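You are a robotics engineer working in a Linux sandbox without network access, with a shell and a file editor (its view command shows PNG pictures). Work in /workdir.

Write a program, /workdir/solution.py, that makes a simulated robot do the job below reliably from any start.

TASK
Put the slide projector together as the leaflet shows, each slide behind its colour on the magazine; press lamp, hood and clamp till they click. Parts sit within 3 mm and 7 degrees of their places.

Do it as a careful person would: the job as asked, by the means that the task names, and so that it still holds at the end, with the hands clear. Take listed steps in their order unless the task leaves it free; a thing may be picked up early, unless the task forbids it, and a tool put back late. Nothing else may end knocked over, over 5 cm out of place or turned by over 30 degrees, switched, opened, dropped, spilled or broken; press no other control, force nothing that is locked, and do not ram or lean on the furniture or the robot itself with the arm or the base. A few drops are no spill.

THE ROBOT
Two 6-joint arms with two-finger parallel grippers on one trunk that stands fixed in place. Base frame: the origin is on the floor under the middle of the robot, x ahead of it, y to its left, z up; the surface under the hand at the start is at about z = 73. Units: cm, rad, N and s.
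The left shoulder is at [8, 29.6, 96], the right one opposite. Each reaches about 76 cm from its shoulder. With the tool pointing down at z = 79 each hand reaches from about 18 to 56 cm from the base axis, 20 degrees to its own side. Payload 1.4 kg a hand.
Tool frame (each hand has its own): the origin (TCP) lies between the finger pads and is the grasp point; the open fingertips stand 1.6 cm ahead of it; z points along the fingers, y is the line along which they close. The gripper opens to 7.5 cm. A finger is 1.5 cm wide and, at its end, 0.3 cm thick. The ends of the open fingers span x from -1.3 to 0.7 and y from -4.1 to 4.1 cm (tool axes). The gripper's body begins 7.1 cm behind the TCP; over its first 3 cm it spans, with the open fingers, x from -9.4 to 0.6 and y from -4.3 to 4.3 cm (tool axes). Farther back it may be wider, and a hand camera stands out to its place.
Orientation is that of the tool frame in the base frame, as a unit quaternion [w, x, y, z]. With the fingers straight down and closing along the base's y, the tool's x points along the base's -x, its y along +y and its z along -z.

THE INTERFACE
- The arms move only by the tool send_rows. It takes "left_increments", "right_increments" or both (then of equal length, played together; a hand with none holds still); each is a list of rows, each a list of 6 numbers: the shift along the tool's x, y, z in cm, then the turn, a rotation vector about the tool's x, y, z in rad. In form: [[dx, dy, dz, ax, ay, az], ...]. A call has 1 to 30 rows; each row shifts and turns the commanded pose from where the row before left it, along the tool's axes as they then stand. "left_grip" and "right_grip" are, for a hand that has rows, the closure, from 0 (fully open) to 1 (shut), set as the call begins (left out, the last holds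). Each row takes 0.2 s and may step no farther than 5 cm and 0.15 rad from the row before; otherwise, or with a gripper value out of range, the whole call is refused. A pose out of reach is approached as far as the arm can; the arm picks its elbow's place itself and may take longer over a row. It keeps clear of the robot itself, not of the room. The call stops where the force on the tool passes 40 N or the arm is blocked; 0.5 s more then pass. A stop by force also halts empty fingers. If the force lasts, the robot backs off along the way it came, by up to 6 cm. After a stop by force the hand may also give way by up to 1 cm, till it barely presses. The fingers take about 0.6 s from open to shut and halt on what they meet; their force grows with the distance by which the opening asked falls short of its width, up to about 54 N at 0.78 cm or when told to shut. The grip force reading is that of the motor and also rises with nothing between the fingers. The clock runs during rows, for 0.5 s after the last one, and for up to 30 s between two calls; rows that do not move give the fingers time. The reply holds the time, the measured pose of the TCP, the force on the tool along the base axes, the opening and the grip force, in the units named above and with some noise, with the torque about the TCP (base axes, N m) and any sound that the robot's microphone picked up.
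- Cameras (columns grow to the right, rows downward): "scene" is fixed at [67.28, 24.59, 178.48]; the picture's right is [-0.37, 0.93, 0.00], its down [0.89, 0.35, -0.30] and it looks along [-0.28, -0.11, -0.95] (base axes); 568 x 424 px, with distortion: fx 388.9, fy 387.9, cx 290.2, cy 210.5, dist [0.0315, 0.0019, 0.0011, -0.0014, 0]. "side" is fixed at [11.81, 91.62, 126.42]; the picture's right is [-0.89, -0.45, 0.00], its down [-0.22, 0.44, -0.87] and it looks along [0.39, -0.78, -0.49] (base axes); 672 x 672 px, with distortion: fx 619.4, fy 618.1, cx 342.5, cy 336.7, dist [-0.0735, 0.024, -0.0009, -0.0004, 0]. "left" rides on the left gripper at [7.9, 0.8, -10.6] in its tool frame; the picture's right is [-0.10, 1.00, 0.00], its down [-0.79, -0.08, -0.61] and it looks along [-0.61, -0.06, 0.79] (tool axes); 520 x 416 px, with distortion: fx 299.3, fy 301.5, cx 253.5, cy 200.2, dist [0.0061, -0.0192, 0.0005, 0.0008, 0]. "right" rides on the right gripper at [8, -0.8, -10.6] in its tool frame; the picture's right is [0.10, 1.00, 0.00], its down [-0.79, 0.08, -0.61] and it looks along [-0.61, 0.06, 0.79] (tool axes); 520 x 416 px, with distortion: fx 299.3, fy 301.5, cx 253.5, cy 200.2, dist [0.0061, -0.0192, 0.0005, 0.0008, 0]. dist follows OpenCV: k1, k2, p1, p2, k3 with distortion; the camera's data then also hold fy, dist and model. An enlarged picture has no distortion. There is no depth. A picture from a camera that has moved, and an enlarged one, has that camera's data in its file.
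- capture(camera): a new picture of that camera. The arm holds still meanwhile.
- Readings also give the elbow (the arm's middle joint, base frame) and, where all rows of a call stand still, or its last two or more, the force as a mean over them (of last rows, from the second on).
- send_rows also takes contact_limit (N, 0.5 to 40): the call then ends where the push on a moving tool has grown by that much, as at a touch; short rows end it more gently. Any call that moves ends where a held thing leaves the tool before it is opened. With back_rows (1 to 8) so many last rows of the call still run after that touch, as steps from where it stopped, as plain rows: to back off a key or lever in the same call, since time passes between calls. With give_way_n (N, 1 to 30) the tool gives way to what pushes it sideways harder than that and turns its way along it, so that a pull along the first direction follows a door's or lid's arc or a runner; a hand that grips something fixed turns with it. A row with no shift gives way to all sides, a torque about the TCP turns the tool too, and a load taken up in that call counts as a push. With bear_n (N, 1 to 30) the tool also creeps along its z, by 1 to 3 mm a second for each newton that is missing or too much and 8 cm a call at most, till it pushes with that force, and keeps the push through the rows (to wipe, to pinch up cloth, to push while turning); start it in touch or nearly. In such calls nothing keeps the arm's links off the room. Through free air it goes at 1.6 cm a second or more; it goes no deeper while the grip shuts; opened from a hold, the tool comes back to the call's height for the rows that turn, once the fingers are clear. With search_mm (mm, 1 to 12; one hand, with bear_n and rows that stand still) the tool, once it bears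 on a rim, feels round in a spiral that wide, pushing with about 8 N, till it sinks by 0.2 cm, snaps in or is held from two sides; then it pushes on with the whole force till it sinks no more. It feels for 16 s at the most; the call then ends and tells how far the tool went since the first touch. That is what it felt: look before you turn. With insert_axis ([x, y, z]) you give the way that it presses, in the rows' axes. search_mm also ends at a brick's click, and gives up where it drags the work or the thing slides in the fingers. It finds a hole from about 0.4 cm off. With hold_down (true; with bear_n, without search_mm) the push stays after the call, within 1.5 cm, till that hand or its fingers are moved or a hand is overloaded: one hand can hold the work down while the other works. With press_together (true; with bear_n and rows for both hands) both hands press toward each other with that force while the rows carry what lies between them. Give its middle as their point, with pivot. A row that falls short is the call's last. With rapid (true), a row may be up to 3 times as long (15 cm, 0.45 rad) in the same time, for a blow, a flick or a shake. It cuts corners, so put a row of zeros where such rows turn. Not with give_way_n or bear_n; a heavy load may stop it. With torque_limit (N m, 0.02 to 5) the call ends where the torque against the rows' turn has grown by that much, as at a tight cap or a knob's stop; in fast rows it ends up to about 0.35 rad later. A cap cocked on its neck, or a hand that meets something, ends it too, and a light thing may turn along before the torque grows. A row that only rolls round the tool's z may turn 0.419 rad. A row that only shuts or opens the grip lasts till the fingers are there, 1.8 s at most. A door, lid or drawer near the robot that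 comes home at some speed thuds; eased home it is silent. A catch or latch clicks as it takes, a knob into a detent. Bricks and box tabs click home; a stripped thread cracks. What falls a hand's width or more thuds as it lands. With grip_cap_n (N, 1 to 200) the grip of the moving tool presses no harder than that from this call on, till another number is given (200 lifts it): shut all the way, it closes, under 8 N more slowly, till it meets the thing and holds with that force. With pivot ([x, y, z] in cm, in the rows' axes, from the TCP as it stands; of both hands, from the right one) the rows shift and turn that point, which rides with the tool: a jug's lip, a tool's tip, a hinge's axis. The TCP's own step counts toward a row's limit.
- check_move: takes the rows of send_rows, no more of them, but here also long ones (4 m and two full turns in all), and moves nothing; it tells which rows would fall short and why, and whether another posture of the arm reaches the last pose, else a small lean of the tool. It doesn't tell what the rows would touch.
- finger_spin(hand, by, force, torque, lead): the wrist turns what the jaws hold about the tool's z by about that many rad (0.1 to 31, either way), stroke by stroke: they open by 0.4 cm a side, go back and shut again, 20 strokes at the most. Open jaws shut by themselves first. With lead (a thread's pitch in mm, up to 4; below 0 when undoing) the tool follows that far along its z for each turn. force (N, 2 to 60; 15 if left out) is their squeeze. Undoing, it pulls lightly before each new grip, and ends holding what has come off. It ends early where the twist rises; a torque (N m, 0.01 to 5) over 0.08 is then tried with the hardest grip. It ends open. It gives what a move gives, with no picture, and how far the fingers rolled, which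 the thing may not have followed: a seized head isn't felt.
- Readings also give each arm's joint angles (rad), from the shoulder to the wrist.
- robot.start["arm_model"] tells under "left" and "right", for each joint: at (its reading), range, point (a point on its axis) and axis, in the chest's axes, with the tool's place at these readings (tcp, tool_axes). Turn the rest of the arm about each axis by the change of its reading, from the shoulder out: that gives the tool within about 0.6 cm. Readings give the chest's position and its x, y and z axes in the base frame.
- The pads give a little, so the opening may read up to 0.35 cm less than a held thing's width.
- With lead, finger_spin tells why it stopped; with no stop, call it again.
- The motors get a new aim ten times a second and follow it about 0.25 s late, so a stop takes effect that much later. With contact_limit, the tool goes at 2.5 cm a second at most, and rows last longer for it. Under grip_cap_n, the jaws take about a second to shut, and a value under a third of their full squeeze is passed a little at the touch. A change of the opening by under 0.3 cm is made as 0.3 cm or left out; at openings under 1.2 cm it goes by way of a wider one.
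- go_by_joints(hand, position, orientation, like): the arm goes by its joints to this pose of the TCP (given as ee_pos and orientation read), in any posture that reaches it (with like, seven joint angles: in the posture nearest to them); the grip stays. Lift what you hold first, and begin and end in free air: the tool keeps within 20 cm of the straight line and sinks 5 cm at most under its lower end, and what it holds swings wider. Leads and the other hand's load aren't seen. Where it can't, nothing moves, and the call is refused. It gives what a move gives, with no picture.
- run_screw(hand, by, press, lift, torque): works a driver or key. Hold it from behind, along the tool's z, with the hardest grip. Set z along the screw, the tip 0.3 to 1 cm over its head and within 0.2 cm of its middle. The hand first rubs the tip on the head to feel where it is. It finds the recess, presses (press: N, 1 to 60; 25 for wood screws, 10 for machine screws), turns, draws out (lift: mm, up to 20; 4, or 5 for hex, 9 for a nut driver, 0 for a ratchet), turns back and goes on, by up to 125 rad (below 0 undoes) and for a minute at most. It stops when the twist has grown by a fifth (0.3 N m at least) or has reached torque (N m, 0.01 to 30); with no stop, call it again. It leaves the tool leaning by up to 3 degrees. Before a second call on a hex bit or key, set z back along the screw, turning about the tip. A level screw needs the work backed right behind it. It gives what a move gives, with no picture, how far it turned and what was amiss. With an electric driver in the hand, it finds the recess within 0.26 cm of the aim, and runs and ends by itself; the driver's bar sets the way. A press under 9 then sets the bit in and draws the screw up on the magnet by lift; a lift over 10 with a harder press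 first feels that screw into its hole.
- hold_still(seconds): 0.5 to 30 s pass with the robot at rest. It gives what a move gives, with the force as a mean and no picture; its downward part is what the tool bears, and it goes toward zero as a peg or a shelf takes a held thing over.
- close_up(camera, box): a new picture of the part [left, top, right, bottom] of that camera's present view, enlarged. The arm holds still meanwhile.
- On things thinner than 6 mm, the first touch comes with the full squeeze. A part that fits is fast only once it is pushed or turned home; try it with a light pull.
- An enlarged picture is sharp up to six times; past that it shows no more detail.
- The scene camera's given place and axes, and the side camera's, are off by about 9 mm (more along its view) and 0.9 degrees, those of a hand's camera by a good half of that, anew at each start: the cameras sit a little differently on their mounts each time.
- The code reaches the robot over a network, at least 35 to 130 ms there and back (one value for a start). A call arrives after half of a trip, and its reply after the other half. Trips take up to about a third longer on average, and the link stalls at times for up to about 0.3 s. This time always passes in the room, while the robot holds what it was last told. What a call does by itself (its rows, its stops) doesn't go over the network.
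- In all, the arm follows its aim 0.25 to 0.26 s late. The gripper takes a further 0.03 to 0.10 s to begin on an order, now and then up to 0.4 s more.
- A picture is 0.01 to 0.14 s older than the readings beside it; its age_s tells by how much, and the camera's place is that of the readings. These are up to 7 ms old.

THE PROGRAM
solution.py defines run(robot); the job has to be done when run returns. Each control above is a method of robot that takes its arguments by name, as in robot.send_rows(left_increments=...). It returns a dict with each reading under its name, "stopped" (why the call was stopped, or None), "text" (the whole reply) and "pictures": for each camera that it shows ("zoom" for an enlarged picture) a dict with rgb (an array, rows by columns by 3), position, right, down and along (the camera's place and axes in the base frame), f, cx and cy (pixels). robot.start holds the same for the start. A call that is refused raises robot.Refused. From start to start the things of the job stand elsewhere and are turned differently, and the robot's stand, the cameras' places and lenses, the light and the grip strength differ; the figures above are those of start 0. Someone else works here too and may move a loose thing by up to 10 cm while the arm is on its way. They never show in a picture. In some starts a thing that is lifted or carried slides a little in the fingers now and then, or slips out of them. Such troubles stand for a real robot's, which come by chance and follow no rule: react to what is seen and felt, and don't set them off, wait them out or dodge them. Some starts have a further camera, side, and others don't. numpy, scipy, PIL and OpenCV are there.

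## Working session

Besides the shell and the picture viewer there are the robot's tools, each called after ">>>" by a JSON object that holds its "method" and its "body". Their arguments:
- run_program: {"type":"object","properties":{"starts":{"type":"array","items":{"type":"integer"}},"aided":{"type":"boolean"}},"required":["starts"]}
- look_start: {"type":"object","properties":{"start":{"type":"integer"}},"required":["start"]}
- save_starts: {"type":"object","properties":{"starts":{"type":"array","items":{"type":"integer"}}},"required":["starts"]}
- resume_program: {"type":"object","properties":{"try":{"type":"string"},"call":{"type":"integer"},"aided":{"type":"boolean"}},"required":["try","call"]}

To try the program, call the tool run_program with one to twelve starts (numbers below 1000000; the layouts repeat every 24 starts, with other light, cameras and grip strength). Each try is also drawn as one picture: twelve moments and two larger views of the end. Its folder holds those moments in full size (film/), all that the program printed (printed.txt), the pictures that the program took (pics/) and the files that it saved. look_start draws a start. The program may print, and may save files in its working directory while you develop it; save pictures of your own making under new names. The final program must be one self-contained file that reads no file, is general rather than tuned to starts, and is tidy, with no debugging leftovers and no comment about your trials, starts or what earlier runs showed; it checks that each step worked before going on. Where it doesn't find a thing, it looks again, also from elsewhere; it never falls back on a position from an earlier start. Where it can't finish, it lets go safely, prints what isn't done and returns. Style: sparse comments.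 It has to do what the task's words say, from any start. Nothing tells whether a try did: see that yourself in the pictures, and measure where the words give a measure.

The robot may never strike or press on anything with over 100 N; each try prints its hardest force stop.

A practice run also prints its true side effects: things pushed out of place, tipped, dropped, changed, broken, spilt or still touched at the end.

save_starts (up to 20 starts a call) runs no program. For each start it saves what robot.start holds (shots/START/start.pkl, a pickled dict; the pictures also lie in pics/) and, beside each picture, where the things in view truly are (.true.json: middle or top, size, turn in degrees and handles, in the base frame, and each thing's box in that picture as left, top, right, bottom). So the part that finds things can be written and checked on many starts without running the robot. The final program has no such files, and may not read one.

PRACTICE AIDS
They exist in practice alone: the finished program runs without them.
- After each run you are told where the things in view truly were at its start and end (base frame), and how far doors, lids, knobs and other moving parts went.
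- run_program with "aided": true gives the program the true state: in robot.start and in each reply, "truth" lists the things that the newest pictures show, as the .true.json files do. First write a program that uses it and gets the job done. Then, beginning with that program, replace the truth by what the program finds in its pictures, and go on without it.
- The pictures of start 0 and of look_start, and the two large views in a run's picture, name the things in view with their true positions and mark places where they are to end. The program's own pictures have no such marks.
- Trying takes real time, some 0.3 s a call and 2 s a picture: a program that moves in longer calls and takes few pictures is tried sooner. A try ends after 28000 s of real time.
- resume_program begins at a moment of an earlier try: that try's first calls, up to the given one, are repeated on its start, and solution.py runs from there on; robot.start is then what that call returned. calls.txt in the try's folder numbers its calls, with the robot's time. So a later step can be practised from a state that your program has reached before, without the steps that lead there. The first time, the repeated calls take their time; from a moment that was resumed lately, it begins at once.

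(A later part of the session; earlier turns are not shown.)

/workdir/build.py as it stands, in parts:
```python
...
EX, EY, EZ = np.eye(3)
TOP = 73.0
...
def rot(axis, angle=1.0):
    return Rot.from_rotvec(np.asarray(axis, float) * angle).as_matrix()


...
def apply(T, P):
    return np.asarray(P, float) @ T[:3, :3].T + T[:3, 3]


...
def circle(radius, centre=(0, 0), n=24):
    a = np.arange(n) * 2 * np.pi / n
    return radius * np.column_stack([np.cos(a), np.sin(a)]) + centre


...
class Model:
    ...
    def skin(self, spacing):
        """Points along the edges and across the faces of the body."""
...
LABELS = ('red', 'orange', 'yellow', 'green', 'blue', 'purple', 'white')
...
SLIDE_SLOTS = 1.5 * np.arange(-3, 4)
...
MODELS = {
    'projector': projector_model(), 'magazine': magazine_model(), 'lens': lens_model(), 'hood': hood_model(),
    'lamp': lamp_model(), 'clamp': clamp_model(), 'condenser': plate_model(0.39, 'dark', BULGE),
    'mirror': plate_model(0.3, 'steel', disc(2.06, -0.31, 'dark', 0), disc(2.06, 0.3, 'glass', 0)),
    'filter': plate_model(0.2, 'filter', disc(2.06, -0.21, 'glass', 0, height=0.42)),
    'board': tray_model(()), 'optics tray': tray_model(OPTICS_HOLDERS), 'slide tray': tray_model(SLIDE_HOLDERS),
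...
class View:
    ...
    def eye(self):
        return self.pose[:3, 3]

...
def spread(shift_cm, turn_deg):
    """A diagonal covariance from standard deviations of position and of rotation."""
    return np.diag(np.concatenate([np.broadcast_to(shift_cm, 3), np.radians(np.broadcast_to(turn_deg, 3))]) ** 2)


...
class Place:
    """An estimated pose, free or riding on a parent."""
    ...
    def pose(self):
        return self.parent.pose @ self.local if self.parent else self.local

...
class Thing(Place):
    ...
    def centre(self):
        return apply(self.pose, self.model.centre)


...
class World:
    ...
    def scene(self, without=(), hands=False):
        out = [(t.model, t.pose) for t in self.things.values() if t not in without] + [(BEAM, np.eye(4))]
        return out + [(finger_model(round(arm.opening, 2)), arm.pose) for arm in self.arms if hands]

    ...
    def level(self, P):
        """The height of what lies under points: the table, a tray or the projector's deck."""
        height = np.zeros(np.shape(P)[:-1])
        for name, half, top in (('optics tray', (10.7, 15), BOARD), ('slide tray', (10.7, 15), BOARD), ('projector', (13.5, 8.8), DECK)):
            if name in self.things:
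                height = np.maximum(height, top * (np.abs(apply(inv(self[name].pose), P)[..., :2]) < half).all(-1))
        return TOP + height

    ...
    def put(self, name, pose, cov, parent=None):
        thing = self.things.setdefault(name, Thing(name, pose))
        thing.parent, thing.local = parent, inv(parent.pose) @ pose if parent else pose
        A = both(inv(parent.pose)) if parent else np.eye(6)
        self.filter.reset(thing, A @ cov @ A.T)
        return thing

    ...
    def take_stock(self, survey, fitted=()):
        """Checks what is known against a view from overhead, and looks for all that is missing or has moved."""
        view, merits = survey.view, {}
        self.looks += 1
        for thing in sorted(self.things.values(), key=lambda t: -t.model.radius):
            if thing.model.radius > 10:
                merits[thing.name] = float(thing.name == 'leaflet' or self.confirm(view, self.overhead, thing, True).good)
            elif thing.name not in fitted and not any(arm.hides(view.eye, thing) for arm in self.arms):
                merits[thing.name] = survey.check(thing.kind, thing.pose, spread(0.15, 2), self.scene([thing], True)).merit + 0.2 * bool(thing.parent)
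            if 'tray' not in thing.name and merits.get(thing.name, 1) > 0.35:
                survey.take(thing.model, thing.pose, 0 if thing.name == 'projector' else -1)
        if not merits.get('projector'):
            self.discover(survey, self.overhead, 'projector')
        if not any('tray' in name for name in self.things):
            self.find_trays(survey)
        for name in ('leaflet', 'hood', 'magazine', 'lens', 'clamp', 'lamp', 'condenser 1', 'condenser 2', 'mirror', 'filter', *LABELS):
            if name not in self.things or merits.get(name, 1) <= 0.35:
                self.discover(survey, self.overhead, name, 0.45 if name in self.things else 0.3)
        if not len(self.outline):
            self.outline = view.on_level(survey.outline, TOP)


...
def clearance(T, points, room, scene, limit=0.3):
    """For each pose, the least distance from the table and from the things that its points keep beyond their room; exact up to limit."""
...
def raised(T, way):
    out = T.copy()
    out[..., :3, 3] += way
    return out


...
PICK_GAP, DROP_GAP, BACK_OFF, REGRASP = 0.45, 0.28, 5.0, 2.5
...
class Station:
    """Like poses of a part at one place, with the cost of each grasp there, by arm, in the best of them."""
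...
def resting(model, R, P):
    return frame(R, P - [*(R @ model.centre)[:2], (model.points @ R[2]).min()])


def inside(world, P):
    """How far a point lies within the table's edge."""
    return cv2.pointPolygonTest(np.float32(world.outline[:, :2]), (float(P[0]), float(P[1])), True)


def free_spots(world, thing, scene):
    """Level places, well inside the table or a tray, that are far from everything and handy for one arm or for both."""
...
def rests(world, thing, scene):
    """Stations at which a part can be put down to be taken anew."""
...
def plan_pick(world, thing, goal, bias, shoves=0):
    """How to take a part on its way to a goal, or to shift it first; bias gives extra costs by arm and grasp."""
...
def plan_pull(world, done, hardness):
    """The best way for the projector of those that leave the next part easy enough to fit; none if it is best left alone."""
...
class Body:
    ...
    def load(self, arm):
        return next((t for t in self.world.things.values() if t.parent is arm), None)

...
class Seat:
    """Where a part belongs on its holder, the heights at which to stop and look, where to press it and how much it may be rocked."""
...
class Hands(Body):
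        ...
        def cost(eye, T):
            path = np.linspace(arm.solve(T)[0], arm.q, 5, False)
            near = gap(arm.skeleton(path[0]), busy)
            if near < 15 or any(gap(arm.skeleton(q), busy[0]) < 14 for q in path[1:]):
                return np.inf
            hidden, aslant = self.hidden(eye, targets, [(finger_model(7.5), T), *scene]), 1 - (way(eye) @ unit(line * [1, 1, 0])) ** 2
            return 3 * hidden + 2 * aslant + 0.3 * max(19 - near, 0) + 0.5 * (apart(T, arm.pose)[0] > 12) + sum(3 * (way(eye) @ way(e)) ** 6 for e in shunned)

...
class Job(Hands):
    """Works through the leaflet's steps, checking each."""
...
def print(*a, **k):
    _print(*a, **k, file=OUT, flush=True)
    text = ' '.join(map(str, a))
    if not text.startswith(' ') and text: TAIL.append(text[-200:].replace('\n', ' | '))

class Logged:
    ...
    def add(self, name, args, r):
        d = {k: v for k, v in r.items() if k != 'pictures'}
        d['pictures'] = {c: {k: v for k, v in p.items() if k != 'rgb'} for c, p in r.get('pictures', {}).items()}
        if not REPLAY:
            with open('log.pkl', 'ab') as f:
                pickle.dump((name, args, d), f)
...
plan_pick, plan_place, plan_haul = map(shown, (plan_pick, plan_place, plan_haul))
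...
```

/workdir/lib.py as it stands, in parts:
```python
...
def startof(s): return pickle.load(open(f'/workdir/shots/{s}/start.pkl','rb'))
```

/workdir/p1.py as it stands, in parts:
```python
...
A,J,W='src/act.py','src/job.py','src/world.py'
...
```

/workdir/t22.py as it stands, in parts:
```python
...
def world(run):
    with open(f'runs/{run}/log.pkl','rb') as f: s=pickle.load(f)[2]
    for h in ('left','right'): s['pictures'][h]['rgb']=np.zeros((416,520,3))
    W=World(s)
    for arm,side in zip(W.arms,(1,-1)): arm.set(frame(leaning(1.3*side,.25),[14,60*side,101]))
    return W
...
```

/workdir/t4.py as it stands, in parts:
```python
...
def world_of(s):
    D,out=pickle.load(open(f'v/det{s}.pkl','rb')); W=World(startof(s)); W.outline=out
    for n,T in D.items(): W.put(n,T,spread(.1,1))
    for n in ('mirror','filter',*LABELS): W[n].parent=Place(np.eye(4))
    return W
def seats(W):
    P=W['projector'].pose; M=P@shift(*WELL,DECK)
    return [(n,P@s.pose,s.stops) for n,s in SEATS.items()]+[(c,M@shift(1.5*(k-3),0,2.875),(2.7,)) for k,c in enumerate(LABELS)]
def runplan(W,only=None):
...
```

View /workdir/v/a.png

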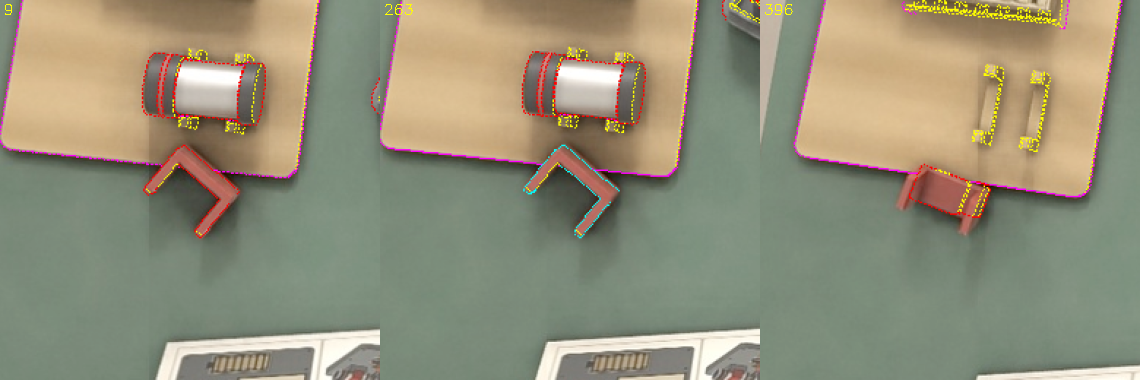

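```bash
cd /workdir && cat t4.py all24.sh lib.py; head -c 1500 v/t4_after2.txt; sed -n 250,318p src/plan.py
```

```text
from lib import *
import time
def world_of(s):
    D,out=pickle.load(open(f'v/det{s}.pkl','rb')); W=World(startof(s)); W.outline=out
    for n,T in D.items(): W.put(n,T,spread(.1,1))
    for n in ('mirror','filter',*LABELS): W[n].parent=Place(np.eye(4))
    return W
def seats(W):
    P=W['projector'].pose; M=P@shift(*WELL,DECK)
    return [(n,P@s.pose,s.stops) for n,s in SEATS.items()]+[(c,M@shift(1.5*(k-3),0,2.875),(2.7,)) for k,c in enumerate(LABELS)]
def runplan(W,only=None):
    line=''; tot=0
    for n,G,stops in seats(W):
        t=W[n]; goal=Station(t.kind,[G@S for S in ALIKE[t.kind]],DROP_GAP,stops=stops)
        if n in LABELS[1:-1] or (only and n not in only): t.local=G; continue
        m=plan_pick(W,t,goal,0)
        if not np.isfinite(m.cost):
            new=lambda: Station(t.kind,[dict((a,b) for a,b,_ in seats(W))[n]@S for S in ALIKE[t.kind]],DROP_GAP,stops=stops)
            step=plan_pull(W,[],lambda: plan_pick(W,t,new(),0).cost)
            if step is not None: W['projector'].local=raised(W['projector'].local,step); goal=new(); m=plan_pick(W,t,goal,0); line+=f' pull{step[:2]}'
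        for _ in range(3):
            if isinstance(m,Stroke): line+=f' drag{m.force:.0f}N{np.linalg.norm(m.way[-1]):.0f}cm/{np.degrees(np.arccos(-m.first.tool(m.a,0)[0][2,2])):.0f}/{m.cost:.1f}'; t.local=m.second.pose; m=plan_pick(W,t,goal,0)
        tot+=min(m.cost,20)
        if isinstance(m,Stroke): line+=' STILL'
        elif np.isfinite(m.cost):
            k=m.first.best[m.a,m.g]
            if m.cost>3 or line[-20:].count('drag') or m.second is not goal: line+=f" {n[:4]}{'' if m.second is goal else '*'}{'~' if m.first.skews[k] else '!' if m.first.extra[k] else ''}{m.cost:.1f}"
        else: line+=f" {n[:4].upper()}:"+('s' if not np.isfinite(m.first.cost.min()) else '')+('g' if not np.isfinite(goal.cost.min()) else '')
        t.local=G
    return line,tot
if __name__=='__main__':
  for s in map(int,sys.argv[1:]):
        t0=time.time(); W=world_of(s); P=W['projector']
        X=float(os.environ.get('X',99)); edge=W.outline[:,0].min()
        d=0*max(X-P.local[0,3], edge+1-apply(P.pose,P.model.points)[:,0].min())
        P.local=shift(min(d,0),0,0)@P.local
        step=plan_pull(W,[],lambda: 0); txt=''
        if step is not None:
            h=plan_haul(W,step,0); txt=f"pull {step[:2]} {'LR'[h.a]} w={h.first.grasps.widths[h.g]} c={h.cost:.1f} tilt={np.degrees(np.arccos(-h.first.tool(h.a,h.g)[0][2,2])):.0f} |"
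            if np.isfinite(h.cost): P.local=raised(P.local,step)
        line,tot=runplan(W); print(s,f'x={P.local[0,3]:.0f}',txt,line,f'{time.time()-t0:.0f}s',flush=True)
export OMP_NUM_THREADS=1 OPENBLAS_NUM_THREADS=1
python $1 $(seq 0 11) > v/o1.txt 2>&1 & python $1 $(seq 12 23) > v/o2.txt 2>&1; wait; cat v/o1.txt v/o2.txt
from dev import *
for _f in ('shape', 'models', 'see', 'find', 'world', 'plan', 'act', 'job'):
    exec(compile(open(f'/workdir/src/{_f}.py').read(), f'/workdir/src/{_f}.py', 'exec'))
def getview(path, T=None):
    p = loadpic(path); return View(p, camT(p) if T is None else T)
def draw(view, items, others=(), s=1.5, gamma=.7, flip=False, spacing=2.5, label=''):
    im = cv2.resize((255 * (view.rgb[:, :, ::-1] / 255.) ** gamma).astype(np.uint8), None, fx=s, fy=s, interpolation=cv2.INTER_CUBIC)
    for k, (m, T) in enumerate(items):
        e = Edges(view, m, T, list(others) + [x for j, x in enumerate(items) if j != k], spacing, 6000, 1.0)
        uv = ((e.place(view, T)[1] + .5) * s - .5).round().astype(int)
        im[uv[:, 1], uv[:, 0]] = np.where(e.weight[:, None] > .5, [(0, 0, 255), (255, 0, 255), (255, 255, 0)][k % 3], (0, 255, 255))
    if flip: im = im[::-1, ::-1].copy()
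    cv2.putText(im, label, (3, 12), 0, .45, (0, 255, 255), 1)
    return im
def camcov(view, T, s=1., a=3.):
    tcp = view.eye + 13 * view.pose[:3, 2]; A = carry(tcp, T[:3, 3]); return A @ spread(s, a) @ A.T
def Y(d): return turn(EZ, np.radians(d))
def rundir(s): return f'/workdir/runs/{"009" if s < 12 else "010"}_start{s}'
def mosaic(s):
    d = rundir(s) + '/pics/'
    wide = loadpic(d + '004_scene') if os.path.exists(d + '004_scene.png') else loadpic(sorted(glob.glob(d + '*_scene.png'))[1])
    tiles = [p for p in map(loadpic, sorted(glob.glob(d + '*_zoom.png'))) if p['position'][2] > 130]
    return View(stitch(wide, tiles), camT(wide))
def truth(s): return loadlog(rundir(s))[0][2]['truth']
def tpose(r,h):
    q=r[h+'_orientation']; return frame(Rot.from_quat([q[1],q[2],q[3],q[0]]).as_matrix(),r[h+'_ee_pos'])
def startof(s): return pickle.load(open(f'/workdir/shots/{s}/start.pkl','rb'))
0 x=40 pull [-11.   0.] L w=0.8 c=0.3 tilt=22 |  lamp*!5.4 clam*3.7 8s
1 x=40 pull [-9.  0.] L w=0.8 c=0.3 tilt=23 |  clam*7.6 7s
2 x=47   lamp*!3.7 5s
3 x=41 pull [-9.  2.] L w=0.8 c=0.3 tilt=23 |  lamp*!4.4 clam*8.9 7s
4 x=46 pull [-8. -2.] L w=0.8 c=0.6 tilt=38 |  lamp*!4.4 hood3.5 clam*11.1 8s
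5 x=48 pull [-11.  -2.] L w=0.8 c=1.0 tilt=45 |  lamp*!4.9 hood*~14.2 clam*5.1 5s
6 x=46 pull [-9. -2.] R w=0.8 c=0.5 tilt=30 |  lamp*!4.5 cond*4.2 clam*10.0 9s
7 x=50 pull [-6.  4.] R w=0.8 c=0.9 tilt=46 |  lamp*!4.5 clam*10.5 5s
8 x=47   hood*3.8 3s
9 x=41 pull [-8. -4.] L w=0.8 c=0.3 tilt=15 |  clam*5.5 4s
10 x=40 pull [-11.  -4.] L w=0.8 c=0.3 tilt=22 |  lamp*!5.5 cond*4.5 clam*6.1 7s
11 x=43 pull [-8.  2.] R w=0.8 c=0.3 tilt=23 |  lamp*!4.5 clam*6.2 5s
12 x=46   lamp*!5.4 lens!3.4 7s
13 x=48 pull [-7. -4.] L w=0.8 c=0.4 tilt=30 |  lamp*!4.7 clam*14.4 12s
14 x=48 pull [-6. -4.] R w=0.8 c=1.8 tilt=53 |  lamp!3.2 hood*4.4 lens*!6.8 clam*10.3 6s
15 x=45   lamp*!4.1 4s
16 x=41 pull [-9. -2.] R w=0.8 c=0.4 tilt=30 |  lamp*!4.6 hood~8.2 5s
17 x=44 pull [-9.  0.] L w=0.8 c=0.5 tilt=30 |  lamp*!3.9 4s
18 x=43 pull [-11.   0.] L w=0.8 c=0.4 tilt=30 |  cond*5.3 hood~8.4 lens!4.0 clam*7.5 8s
19 x=48   lamp*!6.2 hood*4.0 clam*5.3 5s
20 x=48 pull [-7. -2.] R w=0.8 c=0.3 tilt=22 |  lamp*!4.6 cond*3.5 clam*8.6 7s
21 x=44 pull [-7.  0.] R w=0.8 c=0.5 tilt=30 |  lamp*!8.1 hood~5.1 clam*9.5 7s
22 x=47 pull [-16.   0.] L w=0.8 c=1.7 tilt=53 |  lamp*!5.4 cond*4.9 cond3.0 drag4N9cm/65/8.0 lens!2.3 8

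def free_spots(world, thing, scene):
    """Level places, well inside the table or a tray, that are far from everything and handy for one arm or for both."""
    size = np.sort(thing.model.high.max(0) - thing.model.centre)[1]
    ring = np.column_stack([circle(size + 0.3, n=8), np.zeros(8)])
    spots = [(x, y, level) for x in np.arange(27, 70, 2.0) for y in np.arange(-58, 74, 2.0) for level in [world.level([x, y, TOP])]
             if inside(world, (x, y)) > size + 3 and (world.level(ring + [x, y, TOP]) == level).all()]
    T, room = np.array([shift(p) for p in spots]), np.zeros(len(spots))
    for radius in [0.4 * size, *(size + np.arange(0, 8))]:
        points = np.array([(x, y, z + 0.25 * max(radius - size, 0)) for x, y in circle(radius, n=int(4 * radius) + 4) for z in (0.7, 2.5)])
        free = clearance(T, points, 0.55, scene) > 0
        T, room = (T[free], room[free]) if radius <= size + 0.1 else (T, room + free * (room >= radius - size - 1.1))
    spots, chosen = T[:, :3, 3], []
    reaches = [reach_to(arm, spots) for arm in world.arms]
    for reach, count in zip([*reaches, np.maximum(*reaches)], (8, 16, 19)):
        for P in spots[np.argsort(np.maximum(reach - 50, 0) ** 2 / 25 + np.maximum(34 - reach, 0) + 0.08 * np.linalg.norm(spots - thing.centre, axis=1) - room)]:
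            if len(chosen) < count and all(np.linalg.norm(P - Q) > 5 for Q in chosen):
                chosen.append(P)
    return chosen


def rests(world, thing, scene):
    """Stations at which a part can be put down to be taken anew."""
    kind, model, skin, out = thing.kind, thing.model, thing.model.skin(0.8), []
    for P in free_spots(world, thing, scene):
        poses = np.array([resting(model, (heading @ S)[:3, :3], P) for S in STANDS[kind] for heading in spins(EZ, 18)])
        room = clearance(raised(poses, 1.0 * EZ), skin, 0.8, scene)
        far = 0.015 * np.linalg.norm(P - thing.centre) + 1.0 * (P[2] > TOP + BOARD + 1)
        for T in poses[room > 0]:
            if (world.level(apply(T, 0.3 * model.centre + 0.7 * model.corners)) == P[2]).all():
                out.append(Station(kind, [T @ S for S in twists(kind)], extra=far + 2 * (kind in ('hood', 'magazine') and T[2, 2] < 0.9)))
    for name, place, half, stop in HOLDERS:
        if name in world.things and kind in PLATES and 0.06 < half - model.high[0, 0] < 0.2:
            T = world[name].pose @ shift(place)
            if clearance(raised(T, 1.0 * EZ), skin, 0.5, world.scene([thing, world[name]]))[0] > 0:
                out += [Station(kind, [T @ S], DROP_GAP, 0.5 + (name == 'projector'), world[name], (stop,)) for S in SQUARE]
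    return out


class Move:
    """One pick and place: the arm, the grasp, the two stations and the cost of all that is still to do."""

    def __init__(self, a, g, first, second, cost):
        self.a, self.g, self.first, self.second, self.cost = a, g, first, second, cost


class Stroke(Move):
    """A move in which the fingertips, bearing down with some force or none, lead a part along a way."""

    def __init__(self, a, first, end, cost, way, force):
        super().__init__(a, 0, first, end, cost)
        self.way, self.force = way, force


def cheapest(cost):
    return np.unravel_index(cost.argmin(), cost.shape)


def shortlist(grasps, stations, ends):
    """For each turn of the tool, the grasps that best suit a way of resting together with another one or with an end."""
    ways = {tuple(s.poses[0][2, :3].round(1)): s for s in stations}.values()
    T = [s.poses[:, None] @ grasps.poses for s in ways]
    low = [(P[..., 2, :3] @ HULL.T).min(-1) + P[..., 2, 3] - (s.model.points @ s.poses[0][2, :3]).min() - s.poses[0][2, 3] for s, P in zip(ways, T)]
    stands = [np.where((h > -0.05) & (P[..., 2, 2] < -0.3), 3 * np.maximum(0.3 - h, 0), np.inf).min(0) for h, P in zip(low, T)]
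    turns = np.unique(np.column_stack([grasps.poses[:, :3, 1:3].reshape(-1, 6), grasps.widths]).round(2) + 0.0, axis=0, return_inverse=True)[1].ravel()
    wanted = []
    for first, second in product(stands, [*stands, *ends]):
        cost = first + second + grasps.costs
```

```bash
cd /workdir && export OMP_NUM_THREADS=1 OPENBLAS_NUM_THREADS=1 && cat > t52.py <<'EOF'
from lib import *
for s in range(24):
    D,out=pickle.load(open(f'v/det{s}.pkl','rb'))
    f=lambda n:(lambda T,c: f"{c[0]:.0f},{c[1]:.0f},{c[2]-73:.1f}/{np.degrees(np.arctan2(T[1,0],T[0,0])):.0f}")(D[n],apply(D[n],MODELS[n.rstrip(' 12')].centre))
    up=lambda n: ''.join(f'{v:+.1f}' for v in D[n][2,:3]).replace('0.','.').replace('+.0','0').replace('-.0','0')
    print(s,'tbl',out[:,:2].min(0).round().astype(int),out[:,:2].max(0).round().astype(int),'P',f('projector'),'cl',f('clamp'),up('clamp'),'le',f('lens'),'hd',f('hood'),'lf',f('leaflet'))
EOF
python t52.py
```

```text
0 tbl [ 29 -28] [99 76] P 51,14,4.7/-94 cl 47,-26,0.6/93 -1.0-.1+.2 le 57,-9,2.6/-91 hd 58,48,5.3/-93 lf 80,20,13.3/-1
1 tbl [ 29 -33] [99 85] P 49,12,4.5/-97 cl 66,-16,0.8/-177 -1.00-.2 le 58,-4,1.9/-158 hd 59,36,5.0/-87 lf 81,16,13.3/-3
2 tbl [ 24 -48] [91 63] P 47,-2,5.0/-92 cl 47,-44,2.1/140 -1.000 le 54,-30,3.2/-94 hd 57,26,5.3/-0 lf 76,-0,13.5/3
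3 tbl [ 29 -33] [99 86] P 50,11,4.7/-90 cl 68,-18,0.9/-164 -1.0+.2+.1 le 59,-5,2.0/-179 hd 59,43,4.8/81 lf 78,18,13.3/12
4 tbl [ 34 -38] [103  81] P 54,7,4.7/-88 cl 60,-28,2.5/-10 +.1-.1-1.0 le 67,-13,2.6/155 hd 65,35,5.1/71 lf 84,12,13.4/7
5 tbl [ 39 -38] [108  85] P 59,7,4.8/-89 cl 68,-31,2.1/-143 -1.000 le 68,-18,3.1/-91 hd 76,39,4.7/-128 lf 89,2,13.4/4
6 tbl [ 34 -38] [104  77] P 55,7,4.6/162 cl 72,-33,0.9/-180 -1.00-.2 le 65,-19,2.7/-89 hd 67,37,5.2/-125 lf 85,-1,13.4/-1
7 tbl [ 34 -38] [103  74] P 56,4,4.7/-29 cl 69,-31,0.7/83 -1.00+.2 le 64,-19,2.5/-89 hd 69,37,4.9/-28 lf 84,-3,13.2/6
8 tbl [ 24 -48] [93 75] P 47,-4,4.8/-93 cl 51,-41,1.3/138 -1.000 le 63,-22,1.9/-88 hd 58,27,5.4/156 lf 75,-14,13.3/-10
9 tbl [ 29 -28] [99 87] P 49,17,4.7/-90 cl 56,-26,0.4/118 -1.0-.2+.1 le 60,-9,2.6/-88 hd 62,47,5.2/40 lf 80,12,13.3/14
10 tbl [ 29 -33] [99 84] P 51,13,4.7/-88 cl 33,-24,1.1/-2 -1.0+.1+.2 le 62,-10,2.9/-170 hd 63,41,4.9/19 lf 79,-1,13.2/5
11 tbl [ 29 -43] [94 71] P 51,5,4.8/174 cl 63,-33,1.4/-175 -1.0-.1+.1 le 57,-23,3.0/-91 hd 65,31,5.3/164 lf 77,-2,13.5/6
12 tbl [ 26 -38] [81 64] P 46,7,4.7/-85 cl 58,-32,1.2/159 -1.00+.3 le 58,-8,2.1/4 hd 53,37,5.2/-84 lf 74,16,13.4/-1
13 tbl [ 34 -43] [103  80] P 55,1,5.0/24 cl 60,-39,1.5/118 -1.00-.2 le 64,-10,2.3/-7 hd 66,23,5.3/2 lf 83,-7,13.5/9
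14 tbl [ 34 -43] [104  79] P 54,1,5.0/-4 cl 65,-41,1.0/118 -1.000 le 65,-18,3.1/-164 hd 61,22,5.2/-130 lf 86,5,13.5/-10
15 tbl [ 24 -38] [94 86] P 45,6,4.8/-90 cl 57,-36,1.6/137 -1.000 le 53,-12,2.2/-37 hd 62,37,4.6/41 lf 74,3,13.4/11
16 tbl [ 29 -43] [98 80] P 50,-0,4.8/-92 cl 59,-42,1.1/95 -1.0-.1+.3 le 59,-25,3.2/-93 hd 65,32,5.0/-98 lf 78,-6,13.3/-6
17 tbl [ 29 -33] [99 70] P 53,8,4.5/-92 cl 53,-31,0.6/-134 -1.000 le 59,-14,2.5/-90 hd 65,43,4.5/9 lf 79,11,13.1/5
18 tbl [ 33 -28] [103  73] P 54,16,4.6/-92 cl 58,-20,1.7/9 -1.0-.1-.3 le 67,-4,2.6/115 hd 71,46,4.4/103 lf 83,5,13.0/2
19 tbl [ 24 -38] [93 77] P 48,4,4.6/-95 cl 61,-22,0.8/180 -1.0-.2+.1 le 54,-19,2.6/-90 hd 62,35,4.7/172 lf 72,7,13.3/-1
20 tbl [ 34 -43] [103  80] P 55,-0,4.9/161 cl 71,-24,1.5/-64 -1.000 le 64,-24,3.3/-90 hd 64,23,5.2/-160 lf 86,-3,13.6/9
21 tbl [ 29 -43] [99 63] P 51,1,4.8/-97 cl 62,-40,1.3/-64 +.10-1.0 le 58,-24,2.6/-90 hd 62,28,5.4/-103 lf 81,-8,13.2/-12
22 tbl [ 39 -43] [108  80] P 62,2,4.7/-97 cl 45,-40,1.3/64 -1.00-.1 le 78,-7,2.2/160 hd 74,31,4.8/42 lf 90,-6,13.4/5
23 tbl [ 34 -33] [92 73] P 55,11,4.9/-172 cl 70,-28,1.1/129 -1.0+.20 le 64,-13,3.2/-93 hd 67,38,4.9/93 lf 83,8,13.3/-8
```

```bash
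cd /workdir && cat > t53.py <<'EOF'
# offline planner on synthetic layouts (mixed from the 24): python t53.py seeds...
from lib import *
from t4 import *
DET=[pickle.load(open(f'v/det{s}.pkl','rb')) for s in range(24)]
corner=lambda s: np.array([*DET[s][1][:,:2].min(0),0])
def synthetic(seed):
    g=np.random.default_rng(seed); s=g.integers(24); W=world_of(s)
    loose=['projector','hood','lens','clamp','lamp','condenser 1','condenser 2']
    old={n:W.things.pop(n) for n in loose}
    for n in loose:
        m=old[n].model
        for k in range(300):
            s2=g.integers(24); T=raised(DET[s2][0][n],corner(s)-corner(s2)); c=apply(T,m.centre)
            if n=='lamp' and apply(old[n].pose,m.centre)[2]>74.5 and g.random()<.5: T=old[n].pose; break
            if n=='lamp' and abs(T[2,2])>.1: continue
            yaw=g.uniform(-np.pi,np.pi) if n!='projector' or g.random()<.5 else g.normal()*.1
            c=c+[*g.uniform(-2.5,2.5,2)*(1 if n!='projector' else .5),0]
            R=rot(EZ,yaw)@T[:3,:3]
            if n!='projector':
                i=np.abs(R[2]).argmax(); R=Rot.align_vectors(EZ*np.sign(R[2,i]),R[:,i])[0].as_matrix()@R
            T=resting(m,R,np.array([c[0],c[1],TOP]))
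            lv=W.level(apply(T,m.points))
            if n=='projector' and lv.max()>TOP: continue
            T=raised(T,(lv.max()-TOP)*EZ)
            if min(inside(W,P) for P in apply(T,m.corners))>-0.5 and clearance(raised(T,.9*EZ),m.skin(.8),.6,W.scene())[0]>0: break
        else: T=old[n].pose
        W.put(n,T,spread(.1,1))
    return s,W
if __name__=='__main__':
  for seed in map(int,sys.argv[1:]):
        t0=time.time(); s,W=synthetic(seed); P=W['projector']; txt=''
        step=plan_pull(W,[],lambda: 0)
        if step is not None: P.local=raised(P.local,step); txt=f'pull{step[:2]}'
        line,tot=runplan(W); print(seed,f'({s}) x={P.local[0,3]:.0f} {np.degrees(np.arctan2(P.local[1,0],P.local[0,0])):.0f}',txt,line,f'{time.time()-t0:.0f}s',flush=True)
EOF
export OMP_NUM_THREADS=1 OPENBLAS_NUM_THREADS=1
python t53.py $(seq 0 39) > v/o1.txt 2>&1 & python t53.py $(seq 40 79) > v/o2.txt 2>&1; wait; cat v/o1.txt v/o2.txt > v/t53_a.txt; wc -l v/t53_a.txt; grep -E '[A-Z]{3}|drag|Error' v/t53_a.txt | cut -c1-200
```

```text
80 v/t53_a.txt
2 (20) x=45 -85 pull[-9.  0.]  lamp*!4.7 cond*4.3 hood~3.9 drag6N5cm/40/4.8 clam1.6 10s
7 (22) x=48 -91 pull[-11.   0.]  lamp*!5.0 hood~4.7 lens!3.3 drag6N10cm/45/2.0 clam0.8 7s
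13 (21) x=42 167 pull[-7.  6.]  drag4N2cm/35/5.3 drag2N10cm/40/1.2 lamp*!5.2 cond*4.7 clam*7.5 19s
20 (21) x=50 26   drag4N10cm/40/1.1 lamp*!4.7 cond*3.8 hood~4.7 lens*!4.1 clam*4.6 19s
21 (7) x=44 -102 pull[-10.  -2.]  lamp*!4.9 drag0N11cm/55/3.1 hood*6.7 clam*9.9 7s
22 (18) x=53 119 pull[-4.  0.]  lamp*!4.5 cond*4.4 drag4N6cm/55/6.5 lens*!6.0 clam*4.9 maga*6.4 10s
29 (22) x=47 -98 pull[-12.   2.]  lamp*!6.9 cond*4.4 LENS:s clam*~23.3 14s
33 (21) x=50 -85   LAMP:s cond*4.6 lens!3.2 64s
62 (10) x=49 -7   drag2N10cm/30/0.8 lamp!1.2 lens*!3.8 clam*6.7 11s
66 (22) x=51 -100 pull[-12.  -2.]  drag6N7cm/40/3.5 HOOD: lens*!7.5 clam*10.4 8s
```

```bash
cd /workdir && cat > t54.py <<'EOF'
# top view of synthetic layouts -> v/a.png
from t53 import *
def top(W,label=''):
    im=np.full((400,560,3),40,np.uint8); px=lambda P:np.int32(np.column_stack([(88-P[:,1])*4,(100-P[:,0])*4]))
    cv2.fillPoly(im,[px(W.outline)],(70,100,70))
    for n,t in sorted(W.things.items(),key=lambda x:'tray' not in x[0]):
        h=cv2.convexHull(px(apply(t.pose,t.model.points))); cv2.polylines(im,[h],True,(255,255,255) if 'tray' not in n else (90,160,200))
        if n not in LABELS and 'tray' not in n: cv2.putText(im,n[:4],tuple(map(int,px(t.centre[None])[0])),0,.4,(0,255,255))
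        if n in('hood','projector','lamp','lens'): cv2.line(im,*[tuple(map(int,p)) for p in px(np.array([t.centre,t.centre+4*t.pose[:3,2 if n=='lamp' else 0]]))],(0,0,255))
    for a in W.arms: cv2.circle(im,tuple(map(int,px(a.kin.base[None])[0])),5,(0,255,0))
    cv2.putText(im,label,(5,15),0,.5,(255,255,255)); return im
if __name__=='__main__':
    ims=[top(synthetic(int(s))[1],s) for s in sys.argv[1:]]; ims+=[ims[0]*0]*(len(ims)%2)
    cv2.imwrite('v/a.png',np.vstack([np.hstack(ims[i:i+2]) for i in range(0,len(ims),2)]))
EOF
export OMP_NUM_THREADS=1 OPENBLAS_NUM_THREADS=1; python t54.py 29 33 66 13
```

```text
(no output)
```

View /workdir/v/a.png

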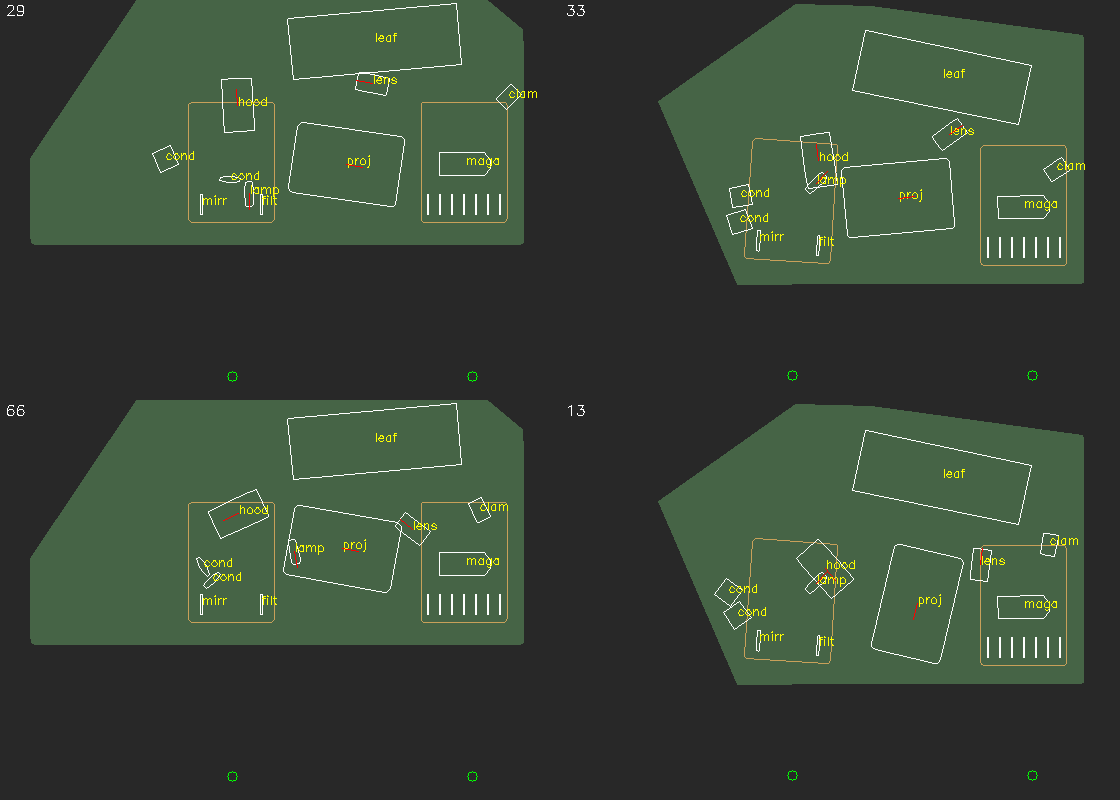

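```bash
cd /workdir && export OMP_NUM_THREADS=1 OPENBLAS_NUM_THREADS=1 && cat > t55.py <<'EOF'
from t53 import *
s,W=synthetic(66); P=W['projector']
step=plan_pull(W,[],lambda: 0); P.local=raised(P.local,step)
for n,G,stops in seats(W):
    if n=='hood': break
    W[n].local=G
t=W['hood']
for k in range(4):
    goal=Station(t.kind,[G],DROP_GAP,stops=stops); m=plan_pick(W,t,goal,0,k)
    print(type(m).__name__,m.cost,t.centre.round(1),np.degrees(np.arctan2(t.pose[1,0],t.pose[0,0])).round(),'goal',goal.cost.min(1))
    if isinstance(m,Stroke): t.local=m.second.pose
    else:
        print('start',m.first.cost.min(1)); sc=W.scene([t]); print(np.array(free_spots(W,t,sc)).round(), len(rests(W,t,sc))); break
EOF
python t55.py
```

```text
Stroke 3.4756409858144854 [71.5 28.4 78.1] 114.0 goal [  inf 0.495]
Move inf [66.  26.  78.1] 125.0 goal [  inf 0.495]
start [0.502   inf]
[[ 61.  36.  74.]
 [ 53.  50.  73.]
 [ 47.  50.  73.]
 [ 49.  56.  73.]
 [ 59.  48.  73.]
 [ 47.  62.  73.]
 [ 55.  56.  73.]
 [ 53.  62.  73.]
 [ 63. -12.  73.]
 [ 65.  -6.  73.]
 [ 65.   0.  73.]
 [ 69. -12.  73.]
 [ 69.   4.  73.]
 [ 67.  10.  73.]
 [ 57.  32.  74.]
 [ 69.  26.  74.]
 [ 63.  30.  74.]
 [ 69.  32.  74.]
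 [ 65.  48.  73.]] 958
```

```bash
cd /workdir && cat > t53.py <<'EOF'
# offline planner on synthetic layouts (mixed from the 24): python t53.py seeds...   (B=22,5 limits the base layouts)
from lib import *
import time
DET=[pickle.load(open(f'v/det{s}.pkl','rb')) for s in range(24)]
corner=lambda s: np.array([*DET[s][1][:,:2].min(0),0])
BASES=eval('['+os.environ.get('B','*range(24)')+']')
def synthetic(seed):
    g=np.random.default_rng(seed); s=g.choice(BASES); job=Job(type('R',(),{'start':startof(s)})); W=job.world; W.outline=DET[s][1]
    loose=['projector','lamp','hood','lens','clamp','condenser 1','condenser 2']
    for n,T in DET[s][0].items():
        if n not in loose: W.put(n,T,spread(.1,1))
    for n in ('mirror','filter',*LABELS): W[n].parent=Place(np.eye(4))
    for n in loose:
        m=MODELS[n.rstrip(' 12')]
        for k in range(2000):
            s2=g.integers(24); T=raised(DET[s2][0][n],corner(s)-corner(s2)); c=apply(T,m.centre)
            yaw=g.uniform(-np.pi,np.pi) if n!='projector' or g.random()<.5 else g.normal()*.1
            c=c+[*g.uniform(-2.5,2.5,2)*(1 if n!='projector' else .5),0]
            R=rot(EZ,yaw)@T[:3,:3]
            if n!='projector':
                i=np.abs(R[2]).argmax(); R=Rot.align_vectors(EZ*np.sign(R[2,i]),R[:,i])[0].as_matrix()@R
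            T=resting(m,R,np.array([c[0],c[1],TOP]))
            lv=W.level(apply(T,m.points))
            if n=='projector' and lv.max()>TOP: continue
            T=raised(T,(lv.max()-TOP)*EZ)
            hull=lambda m,T: cv2.convexHull(np.float32(apply(T,m.points)[:,:2]))
            if any(cv2.intersectConvexConvex(hull(m,T),hull(t.model,t.pose))[0]>0 for t in W.things.values() if 'tray' not in t.name): continue
            if min(inside(W,P) for P in apply(T,m.corners))>-0.5 and clearance(raised(T,.9*EZ),m.skin(.8),.6,W.scene())[0]>0: break
        else: print('crowded',n)
        W.put(n,T,spread(.1,1))
    job.seats|={c:Seat('magazine',(SLIDE_SLOTS[k],0,2.875),(2.7,)) for k,c in enumerate(LABELS) if k in(0,6)}
    return s,job
def play(job,upto=None):
    W=job.world; line=''
    for n in job.seats:
        t=W[n]; out=''; shoves=0
        if n==upto: return line
        for _ in range(9):
            plan=lambda: plan_pick(W,t,job.goal(t),0,shoves)
            step=plan_pull(W,job.done,lambda: plan().cost) if job.pulls<4 or np.isinf(plan().cost) else None
            if step is not None: job.pulls+=1; W['projector'].local=raised(W['projector'].local,step); out+=f'pull{step[:2].astype(int)},'
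            goal=job.goal(t); m=plan_pick(W,t,goal,0,shoves)
            if isinstance(m,Stroke): out+=f'drag{m.force:.0f}N{np.linalg.norm(m.way[-1]):.0f},'; t.local=m.second.pose; shoves+=1; continue
            if not np.isfinite(m.cost): out+='NOWAY'+('s' if np.isinf(m.first.cost.min()) else '')+('g' if np.isinf(goal.cost.min()) else ''); break
            k=m.first.best[m.a,m.g]; out+=f"{'~' if m.first.skews[k] else ''}{m.cost:.0f},"
            if m.second is goal: break
            t=W.put(n,m.second.poses[m.second.best[m.a,m.g]],spread(.1,1),m.second.holder) or W[n]
        else: out+='LONG'
        if out.count(',')>2 or any(c.isalpha() or c=='~' for c in out): line+=f' {n[:4]}:{out}'
        W.put(n,W[job.seats[n].holder].pose@job.seats[n].pose,spread(.1,1),W[job.seats[n].holder]); job.done.add(n)
    return line
if __name__=='__main__':
  for seed in map(int,sys.argv[1:]):
        t0=time.time(); s,job=synthetic(seed); P=job.world['projector']
        print(seed,f'({s}) x={P.local[0,3]:.0f} {np.degrees(np.arctan2(P.local[1,0],P.local[0,0])):.0f}',play(job),f'{time.time()-t0:.0f}s',flush=True)
EOF
sed -i 's/synthetic(int(s))\[1\]/synthetic(int(s))[1].world/' t54.py
export OMP_NUM_THREADS=1 OPENBLAS_NUM_THREADS=1
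(timeout 570 python t53.py $(seq 0 59) > v/o1.txt 2>&1 & timeout 570 python t53.py $(seq 60 119) > v/o2.txt 2>&1; wait); cat v/o1.txt v/o2.txt > v/t53_a.txt; wc -l v/t53_a.txt; grep -E '[A-Z]{3}|Error' v/t53_a.txt | cut -c1-200; head -12 v/t53_a.txt
```

```text
56 v/t53_a.txt
0 (20) x=53 105  lamp:pull[-8  0],2, maga:13,5,1, 25s
1 (11) x=50 -83  lamp:pull[-5  0],4,1, hood:~5, 19s
2 (20) x=54 -85  lamp:pull[-4 -4],4,pull[-6  0],4,1, hood:~5, clam:drag6N5,2, 26s
3 (19) x=47 16  lamp:pull[-6 -4],4,1, cond:drag0N11,0, 23s
4 (17) x=51 -88  lamp:pull[-9 -4],4,1, 10s
5 (16) x=52 -96  lamp:pull[-8  0],1, 9s
6 (10) x=49 -132  hood:drag0N11,~3, 21s
7 (22) x=59 -91  lamp:pull[-11   0],5,1, clam:drag6N10,1, 17s
8 (17) x=51 -37  lamp:pull[-6  0],2, clam:9,4,0, 16s
9 (10) x=50 -162  lamp:pull[-6  0],4,1, 17s
10 (18) x=56 21  lamp:pull[-5  0],4,1, clam:~21,11,7,4,0, 45s
11 (3) x=48 -54  lamp:pull[-4  0],4,1, hood:~3, clam:7,4,1, 20s
```

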